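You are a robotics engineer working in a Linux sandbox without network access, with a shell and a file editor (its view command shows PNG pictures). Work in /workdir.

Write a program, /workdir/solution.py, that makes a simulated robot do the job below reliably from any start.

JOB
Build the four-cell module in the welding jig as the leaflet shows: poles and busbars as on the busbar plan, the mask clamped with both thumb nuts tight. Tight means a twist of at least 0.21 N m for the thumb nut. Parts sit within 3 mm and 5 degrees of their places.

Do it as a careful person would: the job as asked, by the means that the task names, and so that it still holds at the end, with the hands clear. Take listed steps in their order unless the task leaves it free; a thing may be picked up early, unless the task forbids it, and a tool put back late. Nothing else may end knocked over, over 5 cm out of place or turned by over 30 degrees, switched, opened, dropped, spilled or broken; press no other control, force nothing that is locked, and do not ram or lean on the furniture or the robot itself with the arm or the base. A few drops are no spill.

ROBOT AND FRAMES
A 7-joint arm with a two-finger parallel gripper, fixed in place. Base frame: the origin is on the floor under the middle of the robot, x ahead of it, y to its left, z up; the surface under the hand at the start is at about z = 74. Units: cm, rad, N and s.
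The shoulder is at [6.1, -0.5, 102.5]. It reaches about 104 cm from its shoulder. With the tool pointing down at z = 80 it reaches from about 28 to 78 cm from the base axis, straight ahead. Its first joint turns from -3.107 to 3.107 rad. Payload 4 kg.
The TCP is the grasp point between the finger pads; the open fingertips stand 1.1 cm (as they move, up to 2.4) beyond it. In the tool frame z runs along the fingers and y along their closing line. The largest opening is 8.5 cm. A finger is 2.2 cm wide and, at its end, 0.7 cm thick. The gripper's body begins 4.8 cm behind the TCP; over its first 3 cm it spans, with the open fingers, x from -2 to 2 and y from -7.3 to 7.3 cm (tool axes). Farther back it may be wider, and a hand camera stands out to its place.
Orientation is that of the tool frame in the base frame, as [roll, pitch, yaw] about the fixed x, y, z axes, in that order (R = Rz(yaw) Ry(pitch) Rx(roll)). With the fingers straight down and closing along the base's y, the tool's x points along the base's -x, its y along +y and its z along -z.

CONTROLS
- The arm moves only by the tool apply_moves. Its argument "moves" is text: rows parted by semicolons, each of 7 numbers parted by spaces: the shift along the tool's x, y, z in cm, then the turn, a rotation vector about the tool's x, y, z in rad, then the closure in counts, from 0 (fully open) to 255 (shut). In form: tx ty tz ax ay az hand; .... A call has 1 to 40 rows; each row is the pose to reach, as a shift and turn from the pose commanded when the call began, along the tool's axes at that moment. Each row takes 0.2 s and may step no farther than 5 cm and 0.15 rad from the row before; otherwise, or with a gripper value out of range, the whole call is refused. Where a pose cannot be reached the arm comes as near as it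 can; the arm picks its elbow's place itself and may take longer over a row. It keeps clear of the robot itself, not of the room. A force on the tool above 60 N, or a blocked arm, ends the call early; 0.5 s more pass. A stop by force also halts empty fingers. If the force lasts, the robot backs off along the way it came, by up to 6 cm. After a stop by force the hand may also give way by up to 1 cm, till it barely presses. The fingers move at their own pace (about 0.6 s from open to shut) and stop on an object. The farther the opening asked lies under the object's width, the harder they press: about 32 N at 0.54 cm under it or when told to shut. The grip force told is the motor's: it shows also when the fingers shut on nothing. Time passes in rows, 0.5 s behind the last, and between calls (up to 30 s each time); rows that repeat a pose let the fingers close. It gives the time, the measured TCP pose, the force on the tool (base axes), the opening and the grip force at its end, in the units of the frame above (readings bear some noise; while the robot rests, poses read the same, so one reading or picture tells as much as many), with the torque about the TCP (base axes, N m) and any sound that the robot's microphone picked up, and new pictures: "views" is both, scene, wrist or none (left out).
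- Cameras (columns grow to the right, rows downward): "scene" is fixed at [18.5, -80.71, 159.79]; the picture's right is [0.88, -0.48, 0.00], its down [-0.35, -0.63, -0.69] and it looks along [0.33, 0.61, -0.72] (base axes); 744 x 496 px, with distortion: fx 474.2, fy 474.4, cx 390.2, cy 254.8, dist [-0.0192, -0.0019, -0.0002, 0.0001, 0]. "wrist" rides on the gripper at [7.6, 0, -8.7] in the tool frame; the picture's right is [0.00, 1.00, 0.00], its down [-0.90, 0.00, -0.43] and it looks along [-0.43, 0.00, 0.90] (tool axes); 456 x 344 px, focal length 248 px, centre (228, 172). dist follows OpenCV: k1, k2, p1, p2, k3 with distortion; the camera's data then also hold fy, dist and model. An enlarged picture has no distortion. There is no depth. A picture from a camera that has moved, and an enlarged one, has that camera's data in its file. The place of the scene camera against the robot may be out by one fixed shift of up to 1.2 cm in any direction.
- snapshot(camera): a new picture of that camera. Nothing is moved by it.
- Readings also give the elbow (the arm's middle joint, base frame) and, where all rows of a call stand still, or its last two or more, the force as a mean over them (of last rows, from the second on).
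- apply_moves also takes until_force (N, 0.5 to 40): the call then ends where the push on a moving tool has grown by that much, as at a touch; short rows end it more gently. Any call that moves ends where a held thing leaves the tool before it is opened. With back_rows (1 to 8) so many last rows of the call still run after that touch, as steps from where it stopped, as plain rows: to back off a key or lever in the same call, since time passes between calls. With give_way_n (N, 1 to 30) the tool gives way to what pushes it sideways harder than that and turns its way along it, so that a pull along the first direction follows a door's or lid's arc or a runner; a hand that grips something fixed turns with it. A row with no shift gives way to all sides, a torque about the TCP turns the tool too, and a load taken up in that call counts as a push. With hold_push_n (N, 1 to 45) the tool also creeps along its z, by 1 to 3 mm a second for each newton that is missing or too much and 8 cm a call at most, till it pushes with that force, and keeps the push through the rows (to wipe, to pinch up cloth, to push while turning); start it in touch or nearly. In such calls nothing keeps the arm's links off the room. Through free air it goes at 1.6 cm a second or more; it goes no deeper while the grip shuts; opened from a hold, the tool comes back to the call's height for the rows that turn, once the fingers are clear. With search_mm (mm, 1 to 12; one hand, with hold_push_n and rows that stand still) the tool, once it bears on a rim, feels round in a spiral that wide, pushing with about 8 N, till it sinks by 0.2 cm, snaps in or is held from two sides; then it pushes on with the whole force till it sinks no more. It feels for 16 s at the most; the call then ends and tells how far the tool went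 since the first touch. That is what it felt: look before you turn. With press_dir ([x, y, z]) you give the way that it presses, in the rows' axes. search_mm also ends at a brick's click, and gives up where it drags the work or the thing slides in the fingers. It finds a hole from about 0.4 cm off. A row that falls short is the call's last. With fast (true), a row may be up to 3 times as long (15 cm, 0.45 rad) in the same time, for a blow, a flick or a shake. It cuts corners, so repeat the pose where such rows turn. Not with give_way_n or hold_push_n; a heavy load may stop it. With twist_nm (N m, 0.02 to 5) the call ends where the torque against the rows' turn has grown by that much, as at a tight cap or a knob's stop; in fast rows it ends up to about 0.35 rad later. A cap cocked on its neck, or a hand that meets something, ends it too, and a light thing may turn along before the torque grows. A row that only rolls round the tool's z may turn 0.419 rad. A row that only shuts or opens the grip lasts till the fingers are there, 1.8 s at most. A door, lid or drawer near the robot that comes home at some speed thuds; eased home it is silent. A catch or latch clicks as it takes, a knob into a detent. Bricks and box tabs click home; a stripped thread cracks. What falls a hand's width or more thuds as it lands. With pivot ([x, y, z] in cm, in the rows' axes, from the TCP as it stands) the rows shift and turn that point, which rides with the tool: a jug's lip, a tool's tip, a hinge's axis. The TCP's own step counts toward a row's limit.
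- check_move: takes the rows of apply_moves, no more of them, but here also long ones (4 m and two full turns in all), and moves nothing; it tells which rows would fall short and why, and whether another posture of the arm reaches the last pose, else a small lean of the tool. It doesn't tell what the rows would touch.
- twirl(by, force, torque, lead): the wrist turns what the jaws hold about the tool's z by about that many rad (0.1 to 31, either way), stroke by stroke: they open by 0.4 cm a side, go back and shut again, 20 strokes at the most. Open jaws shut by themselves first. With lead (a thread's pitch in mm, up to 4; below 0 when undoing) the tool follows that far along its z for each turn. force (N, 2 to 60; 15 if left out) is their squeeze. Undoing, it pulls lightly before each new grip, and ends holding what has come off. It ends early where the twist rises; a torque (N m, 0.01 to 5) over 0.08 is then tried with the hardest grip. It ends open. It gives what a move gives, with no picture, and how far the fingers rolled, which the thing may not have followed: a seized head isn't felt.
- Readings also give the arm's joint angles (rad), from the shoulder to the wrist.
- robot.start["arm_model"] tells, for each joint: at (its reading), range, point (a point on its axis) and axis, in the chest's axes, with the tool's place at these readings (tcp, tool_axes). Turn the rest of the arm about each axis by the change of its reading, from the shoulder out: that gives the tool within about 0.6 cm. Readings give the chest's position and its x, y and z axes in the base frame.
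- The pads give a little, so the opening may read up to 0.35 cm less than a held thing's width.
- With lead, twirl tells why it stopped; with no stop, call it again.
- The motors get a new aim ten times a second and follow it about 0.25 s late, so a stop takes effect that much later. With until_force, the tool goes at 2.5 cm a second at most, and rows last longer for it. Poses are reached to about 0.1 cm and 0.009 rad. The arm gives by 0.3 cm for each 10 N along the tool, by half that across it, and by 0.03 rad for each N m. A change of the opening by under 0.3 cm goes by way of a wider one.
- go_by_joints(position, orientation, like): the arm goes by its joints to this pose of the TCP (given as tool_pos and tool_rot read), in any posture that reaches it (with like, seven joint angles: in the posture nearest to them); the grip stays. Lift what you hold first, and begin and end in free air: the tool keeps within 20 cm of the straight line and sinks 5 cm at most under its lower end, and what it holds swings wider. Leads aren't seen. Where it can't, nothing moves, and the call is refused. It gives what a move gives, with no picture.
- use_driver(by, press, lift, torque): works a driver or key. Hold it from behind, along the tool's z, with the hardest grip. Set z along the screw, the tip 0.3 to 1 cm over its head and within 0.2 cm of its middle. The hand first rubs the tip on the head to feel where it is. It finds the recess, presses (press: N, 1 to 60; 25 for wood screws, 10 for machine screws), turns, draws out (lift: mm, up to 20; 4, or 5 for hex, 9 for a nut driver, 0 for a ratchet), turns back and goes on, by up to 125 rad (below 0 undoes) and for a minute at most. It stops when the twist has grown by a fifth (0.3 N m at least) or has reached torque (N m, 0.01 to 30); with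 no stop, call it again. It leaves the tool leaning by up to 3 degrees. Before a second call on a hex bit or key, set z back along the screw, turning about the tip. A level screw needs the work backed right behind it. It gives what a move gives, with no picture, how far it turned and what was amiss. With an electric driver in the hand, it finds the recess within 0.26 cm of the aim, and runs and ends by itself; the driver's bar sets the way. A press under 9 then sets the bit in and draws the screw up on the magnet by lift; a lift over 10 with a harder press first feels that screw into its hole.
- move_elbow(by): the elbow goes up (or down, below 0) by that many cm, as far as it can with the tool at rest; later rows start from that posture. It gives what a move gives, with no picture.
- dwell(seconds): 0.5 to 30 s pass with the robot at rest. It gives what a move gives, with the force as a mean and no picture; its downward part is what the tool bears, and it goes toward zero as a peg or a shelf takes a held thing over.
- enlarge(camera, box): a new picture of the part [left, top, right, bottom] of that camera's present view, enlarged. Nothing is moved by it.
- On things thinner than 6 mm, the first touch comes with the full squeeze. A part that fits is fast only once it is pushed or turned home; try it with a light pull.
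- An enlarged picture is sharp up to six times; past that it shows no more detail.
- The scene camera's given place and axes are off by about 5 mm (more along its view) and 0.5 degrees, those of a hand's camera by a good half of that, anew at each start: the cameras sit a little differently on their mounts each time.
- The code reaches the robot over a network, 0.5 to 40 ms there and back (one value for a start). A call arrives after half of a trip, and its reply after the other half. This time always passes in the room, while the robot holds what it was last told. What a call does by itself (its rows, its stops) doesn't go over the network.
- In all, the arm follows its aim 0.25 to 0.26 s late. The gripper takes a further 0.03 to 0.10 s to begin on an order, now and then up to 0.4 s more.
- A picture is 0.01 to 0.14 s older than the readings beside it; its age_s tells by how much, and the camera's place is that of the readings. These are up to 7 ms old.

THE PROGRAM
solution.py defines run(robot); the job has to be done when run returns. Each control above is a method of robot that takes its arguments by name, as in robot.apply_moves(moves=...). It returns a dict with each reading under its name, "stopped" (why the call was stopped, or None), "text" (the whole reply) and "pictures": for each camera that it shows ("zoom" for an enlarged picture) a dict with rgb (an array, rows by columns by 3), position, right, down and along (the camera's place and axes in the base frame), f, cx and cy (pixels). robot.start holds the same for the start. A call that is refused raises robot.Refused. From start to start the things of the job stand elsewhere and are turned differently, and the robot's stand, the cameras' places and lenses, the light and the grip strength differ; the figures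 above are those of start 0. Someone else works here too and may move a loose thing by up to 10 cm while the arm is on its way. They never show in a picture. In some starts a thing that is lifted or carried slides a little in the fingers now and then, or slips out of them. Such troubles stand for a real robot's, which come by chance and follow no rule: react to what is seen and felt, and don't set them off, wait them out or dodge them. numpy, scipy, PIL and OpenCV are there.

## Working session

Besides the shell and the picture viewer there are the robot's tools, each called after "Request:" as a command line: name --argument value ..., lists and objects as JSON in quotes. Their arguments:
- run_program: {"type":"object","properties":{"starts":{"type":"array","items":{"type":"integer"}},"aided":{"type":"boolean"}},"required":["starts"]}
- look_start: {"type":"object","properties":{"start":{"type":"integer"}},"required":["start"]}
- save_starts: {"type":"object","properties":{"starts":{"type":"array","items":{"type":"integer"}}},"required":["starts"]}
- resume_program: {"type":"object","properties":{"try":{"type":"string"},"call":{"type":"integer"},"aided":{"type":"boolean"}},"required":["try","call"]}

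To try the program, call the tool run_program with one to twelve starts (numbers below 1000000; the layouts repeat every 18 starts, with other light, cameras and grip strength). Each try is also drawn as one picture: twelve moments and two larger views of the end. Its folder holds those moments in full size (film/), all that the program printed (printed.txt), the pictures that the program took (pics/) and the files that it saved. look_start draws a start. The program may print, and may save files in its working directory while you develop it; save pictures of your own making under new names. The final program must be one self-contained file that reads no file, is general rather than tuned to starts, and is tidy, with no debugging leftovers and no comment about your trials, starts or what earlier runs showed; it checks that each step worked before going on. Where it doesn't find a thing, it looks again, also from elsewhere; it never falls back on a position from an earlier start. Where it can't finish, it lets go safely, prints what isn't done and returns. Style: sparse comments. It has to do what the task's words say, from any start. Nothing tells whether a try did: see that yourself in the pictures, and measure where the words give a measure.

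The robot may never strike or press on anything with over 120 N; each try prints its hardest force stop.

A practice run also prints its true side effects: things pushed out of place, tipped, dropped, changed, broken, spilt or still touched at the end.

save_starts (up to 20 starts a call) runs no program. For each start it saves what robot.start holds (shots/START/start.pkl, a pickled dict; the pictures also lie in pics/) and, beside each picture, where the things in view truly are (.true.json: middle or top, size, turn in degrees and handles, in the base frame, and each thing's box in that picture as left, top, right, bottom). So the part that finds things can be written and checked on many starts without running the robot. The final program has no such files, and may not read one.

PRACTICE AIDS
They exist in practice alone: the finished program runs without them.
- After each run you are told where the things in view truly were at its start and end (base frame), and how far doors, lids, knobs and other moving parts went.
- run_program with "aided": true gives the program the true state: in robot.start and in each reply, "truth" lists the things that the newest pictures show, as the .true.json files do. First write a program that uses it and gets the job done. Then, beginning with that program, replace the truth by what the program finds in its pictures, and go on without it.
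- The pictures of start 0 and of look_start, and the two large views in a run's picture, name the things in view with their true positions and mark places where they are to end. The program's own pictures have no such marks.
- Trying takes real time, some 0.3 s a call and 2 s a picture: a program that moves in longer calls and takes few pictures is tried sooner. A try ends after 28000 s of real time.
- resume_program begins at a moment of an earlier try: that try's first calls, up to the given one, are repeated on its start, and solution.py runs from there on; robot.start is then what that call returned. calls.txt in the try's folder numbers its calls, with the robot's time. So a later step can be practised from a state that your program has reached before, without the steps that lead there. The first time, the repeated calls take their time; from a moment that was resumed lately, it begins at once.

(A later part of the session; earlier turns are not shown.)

```bash
cd /workdir/dev; cat f_bench.py g_move.py h_plan.py i_handle.py
```

```text
# ---------------------------------------------------------------- what stands on the table

TABLE_HEIGHT = 74.0
BESIDE_JIG = {TRAY: (-3.5, -30.5, -0.4), RACK: (-2.5, 30, -0.4)}


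class Bench:
    """The fixtures and the parts, where they were last seen."""

    def __init__(self):
        self.table = Body(TABLE, pose([50, 0, TABLE_HEIGHT]))
        self.jig = self.tray = self.rack = self.border = None
        self.fixtures, self.loose, self.mounted, self.doubts = [self.table], [], [], []

    @property
    def ground(self):
        return self.table.T[2, 3]

    def scene(self, but=None):
        return [body for body in self.fixtures + self.loose + self.mounted if body is not but]

    def inset(self, places):
        """How far within the table's border each place lies."""
        sides = unit(np.roll(self.border, -1, 0) - self.border)
        within = places[:, None] - self.border
        return np.min(sides[:, 0] * within[..., 1] - sides[:, 1] * within[..., 0], axis=1)

    def places(self, step, centre=None, radius=None, beyond=1.5):
        """A grid of places on the table, or on the part of it round a centre."""
        low, high = self.border.min(0) - beyond, self.border.max(0) + beyond
        grid = np.stack(np.meshgrid(*(np.arange(a, b, step) for a, b in zip(low, high))), -1).reshape(-1, 2)
        if centre is None:
            centre, radius = np.zeros(2), 93 + beyond
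        grid = grid[np.linalg.norm(grid - centre[:2], axis=1) < radius]
        return grid[self.inset(grid) > -beyond]

    def find_fixtures(self, views):
        balance(views)
        grid = np.array(list(itertools.product(range(10, 96), range(-90, 91), [self.ground])))
        green = (votes(grid, views, GREEN) > 0.55).reshape(86, 181).astype(np.uint8)
        green = cv2.morphologyEx(green, cv2.MORPH_OPEN, np.ones((3, 3), np.uint8)).ravel() > 0
        self.border = cv2.convexHull(grid[green, :2].astype(np.float32))[:, 0].astype(float)
        found = seek(JIG, 1, views, self.places(2), self.ground, [], 0.2)
        if not found:
            raise Trouble("the jig is not in sight")
        self.jig = Body(JIG, levelled(found[0].T, self.ground + 1.2))
        fit([self.jig], views, (), (1, 0.5, 0.25), LEVEL, calibrate=True)
        self.tray, self.rack = (Body(shape, self.jig.T @ pose(place)) for shape, place in BESIDE_JIG.items())
        self.fixtures = [self.table, self.jig, self.tray, self.rack]
        for body in (self.tray, self.rack):
            fit([body], views, self.fixtures, (1.5, 0.7, 0.3), LEVEL)
            if body.score < 0.4:
                for found in seek(body.shape, 1, views, self.places(2), self.ground, self.scene(body), 0.3):
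                    body.T = levelled(found.T, self.ground + 0.8)
        fit(self.fixtures[1:], views, self.fixtures, (0.5, 0.25), LEVEL, calibrate=True)
        if self.jig.score < 0.4:
            raise Trouble("the jig is not clearly in sight")
        for shape in (LEAFLET, PLAN):
            places = self.places(LOOKS[shape].step, beyond=20)
            places = places[places[:, 0] > self.jig.T[0, 3] + 10]
            self.fixtures += seek(shape, 1, views, places, self.ground, self.fixtures, 0.3)

    def exposure(self, body, views):
        """The largest share of the body that one of the views shows."""
        points = apply(body.T, body.shape.spots[:, :3])
        return max(in_sight(points, view, self.scene(body)).mean() for view in views)

    def confirm(self, body, views):
        """Refits the body to fresh views; tells whether it is still there."""
        near = climb(body.shape, body.T, views, np.array([0.6, 0.6, 0.05, 0.02, 0.02, 0.15]))[0]
        tries = [Body(body.shape, T) for T in (body.T.copy(), near)]
        for fresh in tries:
            settle(fresh, views, self.scene(body), slack=np.array([0.5, 0.5, 0.15, 0.06, 0.06, 0.1]))
        fresh = tries[int(tries[1].score > tries[0].score + 0.05)]
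        if fresh.score >= GOOD_FIT:
            body.T, body.score = fresh.T, fresh.score
        return fresh.score >= GOOD_FIT

    def review(self, views, bodies):
        """Forgets those of the bodies that the views should show and do not."""
        for body in list(bodies):
            if self.exposure(body, views) > 0.6 and not self.confirm(body, views):
                self.loose.remove(body)
                self.doubts.append(body)

    def missing(self, shape):
        return STOCK[shape] - sum(body.shape is shape for body in self.loose + self.mounted)

    def lacking(self, shapes):
        return [shape for shape in shapes if self.missing(shape) > 0]

    def find_parts(self, shapes, views, centre=None, radius=None, tumbled=False, beyond=1.5):
        """Looks for those parts of these shapes that are not accounted for."""
        for shape in self.lacking(shapes):
            places = self.places(LOOKS[shape].step, centre, radius, beyond)
            self.loose += seek(shape, self.missing(shape), views, places, self.ground, self.scene(),
                               GOOD_FIT + 0.05 * tumbled, tumbled, self.doubts)


# ---------------------------------------------------------------- moving about and looking

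CRUISE = 19.0


class Mover:
    """Takes the hand across the table, clear of what stands there, and keeps the bench up to date."""

    def __init__(self, robot):
        self.robot, self.arm, self.bench = robot, Arm(robot), Bench()
        self.held = None

    def room(self, poses, opening, held=None, but=None):
        """The gap that the hand and what it holds leave at each of the poses."""
        scene = self.bench.scene(but)
        gaps = clearance(hand_shape(opening, True), poses, scene)
        return gaps if held is None else np.minimum(gaps, clearance(held.shape, poses @ held.T, scene))

    def way_up(self, T, opening, held=None, but=None):
        """A path from T to the height at which the hand crosses the table, or None."""
        low = lowest(hand_shape(opening, True), T)
        if held is not None:
            low = min(low, lowest(held.shape, T @ held.T))
        rise = self.bench.ground + CRUISE - low
        if rise <= 0:
            return [T]
        inward = -self.arm.outward(T[:3, 3])
        ways = [[rise * EZ]] + [[min(first, rise) * EZ, rise * EZ + back * inward]
                                for back in (4, 8, 13, 18) for first in (12, 7, 3, 0.5)]
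        ways.insert(5, [rise * T[:3, 2] / min(T[2, 2], -0.5)])
        best, best_gap = None, -0.15
        for way in ways:
            path = [T] + [shifted(T, shift) for shift in way]
            if all(self.arm.reaches(P) for P in path[1:]):
                poses = dense(path)
                gaps = self.room(poses, opening, held, but)
                wanted = np.minimum(gaps[0] + 0.08 * np.arange(len(poses)), 1.2)
                if np.all(gaps >= wanted - 0.05):
                    return path
                if gaps.min() - min(gaps[0], 0.3) > best_gap:
                    best, best_gap = path, gaps.min() - min(gaps[0], 0.3)
        return best

    def check_hold(self):
        held = self.held
        if held is not None and (self.arm.width < 0.6 * held.reading - 0.05 or "left" in (self.arm.reply["stopped"] or "")):
            self.held = None
            raise Trouble("the %s slipped out of the fingers" % held.shape.name, apply(self.arm.aim @ held.T, held.shape.middle))

    def go(self, path, speed=3.5, **options):
        """Follows a path; anything but the touch that was asked for is trouble."""
        done = self.arm.follow(path, speed, **options)
        self.check_hold()
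        if not done and not options:
            raise Trouble("the arm was stopped: %s" % (self.arm.reply["stopped"] or "out of reach"))
        return done

    def travel(self, T):
        arm, opening = self.arm, self.arm.width
        up, down = (self.way_up(P, opening, self.held) for P in (arm.aim, T))
        if down is None:
            raise Trouble("there is no free way to the place")
        up = up or [arm.aim, backed(arm.aim, 10)]
        spin = arm.present_spin()
        spin += wrap(arm.spin(up[-1]) - spin)
        routes = []
        for bow in ((0, 0), (0, 4), (-6, 2), (-6, 8), (6, 4), (-14, 6), (-14, 14)):
            path = arm.arc(up[-1], down[-1], spin, arm.spin(down[-1]), bow)
            merit_ = min(self.room(np.array(path), opening, self.held).min(), 1.8)
            routes.append((merit_ - 2 * (not all(arm.reaches(P) for P in path[:-1])), path))
            if routes[-1][0] >= 1.8:
                break
        merit_, path = max(routes, key=lambda route: round(route[0], 1))
        if merit_ < -1.7:
            raise Trouble("there is no free way across the table")
        self.go(up[1:] + path + down[-2::-1])

    def picture(self, target=None, radius=None):
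        """The wrist camera's whole view, or the part of it round a point."""
        if target is None:
            return View(self.robot.snapshot(camera="wrist")["pictures"]["wrist"], self.arm.width)
        whole = self.robot.start["pictures"]["wrist"]
        size = np.array(whole["rgb"].shape[1::-1])
        local = apply(inv(self.arm.measured() @ CAMERA_MOUNT @ View.fix), target)
        half = np.clip(radius / local[2] * whole["f"] / size[1], 1 / 12, 0.5) * size
        centre = np.clip(local[:2] / local[2] * whole["f"] + size / 2, half, size - half)
        box = np.round(np.r_[centre - half, centre + half]).astype(int).tolist()
        return View(self.robot.enlarge(camera="wrist", box=box)["pictures"]["zoom"], self.arm.width)

    def viewpoint(self, target, distance, spin, slant=(0, 0)):
        """A tool pose from which the camera looks at the target; slant leans the tool outward and to the left."""
        out = self.arm.outward(target)
        for farther, more in itertools.product((0, 5, 10), (0, 0.2, -0.2, 0.4, 0.6)):
            z = unit(-EZ + (slant[0] + more) * out + slant[1] * np.cross(EZ, out))
            T = self.arm.with_spin(target - 18 * z, z, spin)
            T = shifted(T, target - apply(T @ CAMERA_MOUNT, (distance + farther) * unit([0, -0.12, 1])))
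            if self.arm.allows(T, 0.5) and self.room(T[None], MAX_OPENING)[0] > 2.5 and self.way_up(T, MAX_OPENING):
                return T
        return None

    def look_round(self, target, distance, stations, shots):
        """Pictures from several sides; a station is (spin, slant) and a shot is (point, radius)."""
        if abs(stations[0][0] - self.arm.present_spin()) > abs(stations[-1][0] - self.arm.present_spin()):
            stations = stations[::-1]
        views = []
        for spin, slant in stations:
            T = self.viewpoint(target, distance, spin, slant)
            if T is not None:
                self.travel(T)
                self.arm.rest()
                views += [self.picture(*shot) for shot in shots]
        return views

    def survey(self, radius=46, turn=0.0):
        """Pictures of the whole table, in two sweeps that look opposite ways."""
        arm = self.arm
        sweeps = [[(angle, PI / 2 + turn) for angle in (1.05, 0.6, 0.15, -0.3, -0.75)],
                  [(angle, -PI / 2 + turn) for angle in (-1.15, -0.7, -0.25, 0.2, 0.65)]]
        views = []
        for angle, spin in sum(sweeps[::-1] if arm.present_spin() < 0 else sweeps, []):
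            position = arm.shoulder * [1, 1, 0] + radius * heading(angle) + (self.bench.ground + 39) * EZ
            self.travel(arm.with_spin(position, -EZ, spin))
            views.append(self.picture())
        return views

    def calibrate(self, overview):
        """Fixes the jig's place and the camera's seat on the hand from close views of the jig."""
        bench = self.bench
        middle = apply(bench.jig.T, [-0.5, 0, 4])
        stations = [(-2.2, (0.3, 0)), (-1.3, (0, 0.4)), (-0.4, (-0.15, -0.3)), (0.4, (0.45, 0)), (1.3, (0, -0.4)),
                    (2.2, (0, 0.25))]
        views = self.look_round(middle, 29, stations, [(middle, 12)])
        fit([bench.jig, bench.tray, bench.rack], views + overview, bench.scene(), (0.4, 0.2, 0.12, 0.1),
            LEVEL + [0, 0, 0.3, 0, 0, 0], calibrate=True)
        bench.table.T[2, 3] = bench.jig.T[2, 3] - 1.2
        bench.tray.T[2, 3] = bench.rack.T[2, 3] = bench.ground + 0.8

    def look_again(self, place, distance=30, reach=28):
        """Looks at a part of the table from all round, forgets what has gone and finds what is missing."""
        bench = self.bench
        self.arm.set_opening(MAX_OPENING)
        middle = np.r_[place[:2], bench.ground + 4]
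        stations = [(-2.2, (0.3, 0)), (-0.8, (0, 0.25)), (0.8, (0, -0.25)), (2.2, (0.1, 0))]
        views = self.look_round(middle, distance, stations, [()])
        if views:
            bench.review(views, [body for body in bench.loose if np.linalg.norm((body.middle - middle)[:2]) < 16])
            for tumbled, radius in itertools.product((False, True), sorted({14, reach})):
                bench.find_parts(STOCK, views, middle, radius, tumbled, 4)

    def search_table(self, shapes, closely=False):
        """Looks for missing parts all over the table: from high up and then, if need be, patch by patch."""
        bench = self.bench
        self.arm.set_opening(MAX_OPENING)
        views = self.survey(52, 0.5)
        bench.review(views, [body for body in bench.loose if body.shape not in BUSBARS])
        for tumbled in (False, True):
            bench.find_parts(STOCK, views, tumbled=tumbled, beyond=4)
        patches = list(bench.places(20, beyond=-4)) * closely
        while patches and bench.lacking(shapes):
            patches.sort(key=lambda patch: -np.linalg.norm(patch - self.arm.aim[:2, 3]))
            self.look_again(patches.pop(), 26, 16)

    def take_stock(self):
        bench = self.bench
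        self.arm.set_opening(MAX_OPENING)
        views = self.survey()
        bench.find_fixtures(views)
        bench.loose.clear()
        bench.find_parts([CELL, PLATE], views)
        self.calibrate(views)
        bench.find_parts([SEPARATOR], views, bench.rack.middle, 13)
        bench.find_parts([COVER, SEPARATOR, MASK, NUT], views)
        middle = apply(bench.tray.T, [-6.5, 0, 0.7])
        close = self.look_round(middle, 27, [(-1.4, (0, 0)), (0.1, (0.25, 0)), (1.5, (0, 0))], [(middle, 13)])
        bench.find_parts(BUSBARS, close, middle, 13)
        bench.find_parts([CELL, PLATE, COVER, MASK], views, tumbled=True)
        for holder, shapes in ((bench.rack, (SEPARATOR, CELL, PLATE)), (bench.tray, BUSBARS + (NUT, COVER))):
            if bench.lacking(shapes):
                self.look_again(holder.middle)
        if bench.lacking(STOCK):
            self.search_table(STOCK)


# ---------------------------------------------------------------- choosing a grip

Grip = collections.namedtuple("Grip", "T width")
Pick = collections.namedtuple("Pick", "grip opening run merit")

# The grip in which a part is fitted: the fingertips' height on it, the closing direction and the width.
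FITTING = {CELL: (7.6, EY, 5.4), PLATE: (7.6, EY, 6.2), SEPARATOR: (7.6, EX, 0.3), COVER: (-0.15, EY, 5.4),
< truncated lines 292-355 >
...       width = 2 * edge @ closing - max(-2 * upper - bite, 0) * np.tan(abs(skew))
            tip = centre + shift * half * along + (upper + bite - 1.1 * abs(np.sin(slant))) * inward
            grips.append(make_grip(tip, np.cos(slant) * inward + np.sin(slant) * along, side * closing, width))
    return grips


class Planner(Mover):
    """Decides how a part is gripped and where it is carried to."""

    setbacks = 0

    def rated(self, body, grip):
        """The pick with this grip on the body where it is, or None."""
        T = body.T @ grip.T
        if lean(T) > MAX_LEAN or not self.arm.allows(T, 0.3) or self.room(T[None], grip.width, but=body)[0] < -0.08:
            return None
        if body.shape is not NUT and clearance(hand_shape(grip.width + 0.15, True), T, [body])[0] < 0:
            return None
        depth = tip_reach(grip.width) - lowest(body.shape, inv(grip.T))
        run = min(depth, 4.5) + 1.2
        poses = np.array([backed(T, d) for d in np.arange(0.25, run + 0.5, 0.75)])
        options = []
        for spare in (2.2, 1.5, 1.0, 0.6):
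            opening = min(grip.width + spare, MAX_OPENING)
            options.append((min(self.room(poses, opening, but=body).min(), (opening - grip.width) / 2), opening))
        play, opening = max(options, key=lambda option: round(option[0], 1))
        if play < 0.05 or not self.arm.reaches(poses[-1]):
            return None
        off_centre = np.linalg.norm(apply(inv(grip.T), body.shape.middle)[:2])
        skew = 0 if body.shape is NUT else np.arccos(min(np.abs(grip.T[:3, 1]).max(), 1))
        return Pick(grip, opening, run, 2 * min(play, 0.7) + 0.5 * min(depth, 2.5) - 0.12 * off_centre - 3 * skew
                    - 0.1 * abs(self.arm.spin(T)) - lean(T) ** 2)

    def picks(self, body, grips):
        """The picks that these grips allow; setbacks shuffle their merits, so that another one gets tried."""
        luck = np.random.default_rng(self.setbacks).normal(size=len(grips)) * 0.12 * self.setbacks
        picks = [(self.rated(body, grip), bonus) for grip, bonus in zip(grips, luck)]
        return [pick._replace(merit=pick.merit + bonus) for pick, bonus in picks if pick is not None]

    def feasible(self, body, pick):
        T = body.T @ pick.grip.T
        return (self.way_up(backed(T, pick.run), pick.opening) is not None
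                and self.way_up(T, pick.grip.width, Body(body.shape, inv(pick.grip.T)), body) is not None)

    def leads_on(self, body, P):
        """Whether the body, if it were left at P, could be gripped to be fitted or to be set upright."""
        if P[2, 2] > 0.9 or body.shape is SEPARATOR:
            grips = fitting_grips(body.shape)
        else:
            grips = [grip for grip in turning_grips(body.shape) if lean(grip.T) < 0.9 and lean(P @ grip.T) < 0.9]
        T, body.T = body.T, P
        picks = (self.rated(body, grip) for grip in grips)
        result = any(pick is not None and self.feasible(body, pick) for pick in picks)
        body.T = T
        return result

    def free_spots(self, body):
        """Bare places on the table within easy reach, the roomiest first."""
        bench = self.bench
        places = bench.places(3.0)
        places = places[bench.inset(places) > 8]
        reach = np.linalg.norm(places - self.arm.shoulder[:2], axis=1)
        points = np.column_stack([places, np.full(len(places), bench.ground + 0.4)])
        others = [other for other in bench.scene(body) if other is not bench.table]
        free = clearance(DOT, placed(DOT, points, UPRIGHT), others, 10)
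        score = free - 0.25 * np.maximum(np.abs(reach - 51) - 7, 0) - 0.08 * np.linalg.norm(points - body.middle, axis=1)
        score[(free < 4) | (reach > 68) | (reach < 28)] = -np.inf
        spots = []
        while len(spots) < 8 and np.isfinite(score.max()):
            spots.append(points[np.argmax(score)] - 0.4 * EZ)
            score[np.linalg.norm(points - spots[-1], axis=1) < 8] = -np.inf
        return spots

    def resting_place(self, body, grip, rest, spots):
        """A pose on the table in which the part can be left from this grip, or None."""
        shape, bench = body.shape, self.bench
        held = Body(shape, inv(grip.T))
        low = lowest(shape, pose(rotation=rest))
        if lowest(hand_shape(grip.width, True), pose(rotation=rest) @ grip.T) < low - 0.3 - 0.6 * (shape in BUSBARS):
            return None
        corners = np.array(list(itertools.product(*zip(shape.low, shape.high))))
        options = []
        for (rank, spot), yaw in itertools.product(enumerate(spots), np.arange(0, 2 * PI, PI / 8)):
            P = placed(shape, spot[None], rot(yaw * EZ) @ rest)[0]
            P[2, 3] = spot[2] - low
            T = P @ grip.T
            if self.arm.allows(T, 2) and bench.inset(apply(P, corners)[:, :2]).min() > 3:
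                out = self.arm.outward(spot)
                options.append((0.25 * rank + 0.2 * abs(self.arm.spin(T)) + out @ (P[:3, 2] - T[:3, 2]), P))
        others = [other for other in bench.scene(body) if other is not bench.table]
        hand = hand_shape(min(grip.width + 1.5, MAX_OPENING), True)
        for _, P in sorted(options, key=lambda option: option[0]):
            T = P @ grip.T
            poses = np.array([backed(T, d) for d in (0, 1.5, 3, 5)])
            if (clearance(shape, P, others)[0] > 2 and clearance(hand, poses, others).min() > 1.5
                    and self.way_up(shifted(T, 0.4 * EZ), grip.width, held, body) and self.leads_on(body, P)):
                return P
        return None

    def rests(self, shape):
        """The ways in which a part may be left on the table, the most useful first."""
        if shape is SEPARATOR:
            return [ON_FACE, ON_FACE.T]
        if shape in (CELL, PLATE):
            return [UPRIGHT, ON_FACE, ON_FACE.T, ON_EDGE, ON_EDGE.T]
        return [UPRIGHT, ON_EDGE, ON_EDGE.T]

    def seat_merit(self, seat, grip, body):
        """How well a seat suits a grip: the camera sees most from the side of the jig's middle. None if not at all."""
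        T = seat @ grip.T
        if not self.arm.allows(T) or lean(T) > MAX_LEAN or self.room(T[None], grip.width, but=body)[0] < -0.2:
            return None
        toward = (self.bench.jig.T[:3, 3] - T[:3, 3]) @ T[:3, 0]
        return np.clip(0.1 * toward, -0.6, 0.6) - 2 * max(abs(self.arm.spin(T)) - 2.0, 0) - 5 * lean(T)

    def plan(self, body, seats):
        """How to take the body: the pick, and the seat or else the resting place that it is carried to."""
        options = [(pick, seat, self.seat_merit(seat, pick.grip, body))
                   for pick in self.picks(body, fitting_grips(body.shape)) for seat in seats]
        options = [(pick.merit + merit_, pick, seat) for pick, seat, merit_ in options if merit_ is not None]
        for _, pick, seat in sorted(options, key=lambda option: -option[0])[:40]:
            if self.feasible(body, pick):
                return pick, seat, True
        spots = self.free_spots(body)
        for grips in (turning_grips, skew_grips):
            picks = self.picks(body, grips(body.shape))
            for rest in self.rests(body.shape):
                leans = [lean(pose(rotation=rest) @ pick.grip.T) for pick in picks]
                ranked = sorted((angle ** 2 - pick.merit, i) for i, (angle, pick) in enumerate(zip(leans, picks))
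                                if angle < MAX_LEAN)
                for pick in (picks[i] for _, i in ranked[:60]):
                    if self.feasible(body, pick):
                        place = self.resting_place(body, pick.grip, rest, spots)
                        if place is not None:
                            return pick, place, False
        raise Trouble("the %s cannot be gripped where it is" % body.shape.name, body.middle)


# ---------------------------------------------------------------- picking up and setting down

SQUARE_HOLD = np.array([0.3, 0.03, 0.1, 0.004, 0.1, 0.004])
SKEW_HOLD = np.array([0.4, 0.2, 0.4, 0.15, 0.15, 0.02])


class Handler(Planner):
    """Picks parts up and sets them down."""

    def approach(self, T):
        """Goes straight to a pose nearby if that way is free."""
        poses = dense([self.arm.aim, T])
        gaps = self.room(poses, self.arm.width, self.held)
        turn = abs(self.arm.spin(T) - self.arm.present_spin())
        if gap(poses[0], T)[0] < 20 and turn < 0.8 and gaps.min() > min(gaps[0], gaps[-1], 1) - 0.1:
            self.go([T], 2.5)
        else:
            self.travel(T)

    def expect(self, body, views):
        if not self.bench.confirm(body, views):
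            raise Trouble("the %s is no longer where it was" % body.shape.name, body.middle)

    def look_from_afar(self, body, pick):
        """Makes sure from a safe height that the body and the tall things round it are still in their places."""
        arm = self.arm
        T = backed(body.T @ pick.grip.T, pick.run)
        far = [P for P in (backed(T, d) for d in (11, 8, 5, 2)) if arm.reaches(P) and self.way_up(P, MAX_OPENING)
               and self.room(P[None], MAX_OPENING)[0] > 1]
        self.travel(far[0] if far else self.way_up(T, pick.opening)[-1])
        arm.rest()
        tall = [other for other in self.bench.loose if other is not body and other.shape in (CELL, PLATE)
                and np.linalg.norm(other.middle - body.middle) < 22 and not self.setbacks]
        views = [self.picture() if tall else self.picture(body.middle, body.shape.radius + 1.5)]
        self.expect(body, views)
        for other in tall:
            if self.bench.exposure(other, views) > 0.7:
                self.expect(other, views)
        return views

    def close_on(self, body, pick, views):
        """Looks once more from close by, puts the fingers round the body and shuts them."""
        arm = self.arm
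        arm.set_opening(pick.opening)
        self.approach(backed(body.T @ pick.grip.T, pick.run))
        arm.rest()
        close = [self.picture(body.middle, body.shape.radius + 0.5)]
        self.expect(body, close)
        self.bench.confirm(body, close + views)
        T = body.T @ pick.grip.T
        self.go([backed(T, pick.run - 0.3), T], 0.5, until_force=8)
        if gap(arm.aim, T)[0] > 0.45:
            self.go([backed(arm.aim, pick.run)], 1.0)
            raise Trouble("the fingers met something beside the %s" % body.shape.name, body.middle)
        arm.set_opening(0)
        width = arm.width
        if abs(width - pick.grip.width) > 0.45:
            arm.set_opening(pick.opening)
            self.go([backed(arm.aim, pick.run)], 1.0)
            raise Trouble("the grip on the %s is %.1f cm wide" % (body.shape.name, width), body.middle)

    def take(self, body, seats):
        """Grips the body and lifts it. Returns where it is to go and whether that is its seat."""
        arm = self.arm
        views = self.look_from_afar(body, self.plan(body, seats)[0])
        pick, goal, final = self.plan(body, seats)
        self.close_on(body, pick, views)
        self.bench.loose.remove(body)
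        self.held = Body(body.shape, inv(pick.grip.T), True)
        self.held.anchor, self.held.width, self.held.reading = self.held.T, pick.grip.width, arm.width
        if not self.go([shifted(arm.aim, 2.6 * EZ)], 0.5, until_force=20):
            self.bench.loose.append(self.let_go())
            raise Trouble("the %s does not come free" % body.shape.name, body.middle)
        return goal, final

    def measure_hold(self, anew=False):
        """Finds the part's pose between the fingers; anew, it also allows for its having slid."""
        held, arm = self.held, self.arm
        arm.rest()
        self.check_hold()
        radius = min(held.shape.radius, 9) + (1.5 if anew else 0.6)
        view = self.picture(apply(arm.aim @ held.T, held.shape.middle), radius)
        square = np.abs(held.T[1, :3]).max() > 0.998 or held.shape is NUT
        slack, scene = SQUARE_HOLD if square else SKEW_HOLD, self.bench.scene()
        before = held.T
        fit([held], [view], scene, (0.5, 0.25, 0.1), slack, [held.anchor])
        if anew or held.score < 0.6:
            for T in slid_poses(held.shape, before, view, square):
                other = Body(held.shape, T, True)
                fit([other], [view], scene, (0.4, 0.2, 0.1), slack * [1, 1, 3, 1, 1, 1])
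                if other.score > held.score + 0.06:
                    held.T, held.anchor, held.score = other.T, other.T, other.score
        if held.score < 0.4:
            held.T = before
            arm.rest()
            self.check_hold()
            raise Trouble("the %s is not seen in the fingers" % held.shape.name, arm.aim[:3, 3])
        return view

    def let_go(self, run=4.0):
        """Opens the fingers and backs away from the part, which is returned as it then stands."""
        arm, held = self.arm, self.held
        body = Body(held.shape, arm.measured() @ held.T)
        poses = np.array([backed(arm.aim, d) for d in (0.3, 1, 2, 3)])
        openings = [min(held.width + spare, MAX_OPENING) for spare in (1.6, 1.1, 0.7)]
        self.held = None
        arm.set_opening(max(openings, key=lambda opening: round(min(self.room(poses, opening).min(), 0.2), 2)))
        if run:
            self.go([backed(arm.aim, run)], 0.8)
        return body

    def set_down(self, place):
        """Lowers the held part till it, or else a fingertip, touches the table."""
        held, ground = self.held, self.bench.ground
        self.travel(shifted(place, 4 * EZ) @ inv(held.T))
        try:
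            self.measure_hold(True)
        except Trouble:
            if self.held is None:
                raise
        T = place @ inv(held.T)
        if not self.arm.reaches(T) or lean(T) > MAX_LEAN + 0.2:
            T = self.arm.aim
        T = shifted(T, (ground - min(lowest(held.shape, T @ held.T), lowest(hand_shape(held.width, True), T))) * EZ)
        if self.go([shifted(T, 2 * EZ), shifted(T, 0.6 * EZ)], 0.5, until_force=8):
            self.go([shifted(T, -0.6 * EZ)], 0.12, until_force=3)
        body = self.let_go(5)
        body.T = shifted(body.T, (ground - lowest(body.shape, body.T)) * EZ)
        self.bench.loose.append(body)

    def put_aside(self):
        """Leaves the held part on a bare place of the table."""
        held = self.held
        body, grip = Body(held.shape, self.arm.aim @ held.T), Grip(inv(held.T), held.width)
        spots = self.free_spots(body)
        for rest in self.rests(held.shape):
            if lean(pose(rotation=rest) @ grip.T) < MAX_LEAN:
                place = self.resting_place(body, grip, rest, spots)
                if place is not None:
                    return self.set_down(place)
        if not spots:
            raise Trouble("there is no place to put the %s down" % held.shape.name)
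        T = self.arm.with_spin(spots[0], -EZ, 0)
        self.set_down(shifted(T @ held.T, (T[2, 3] - min(lowest(held.shape, T @ held.T), T[2, 3] - 2.5)) * EZ))
```

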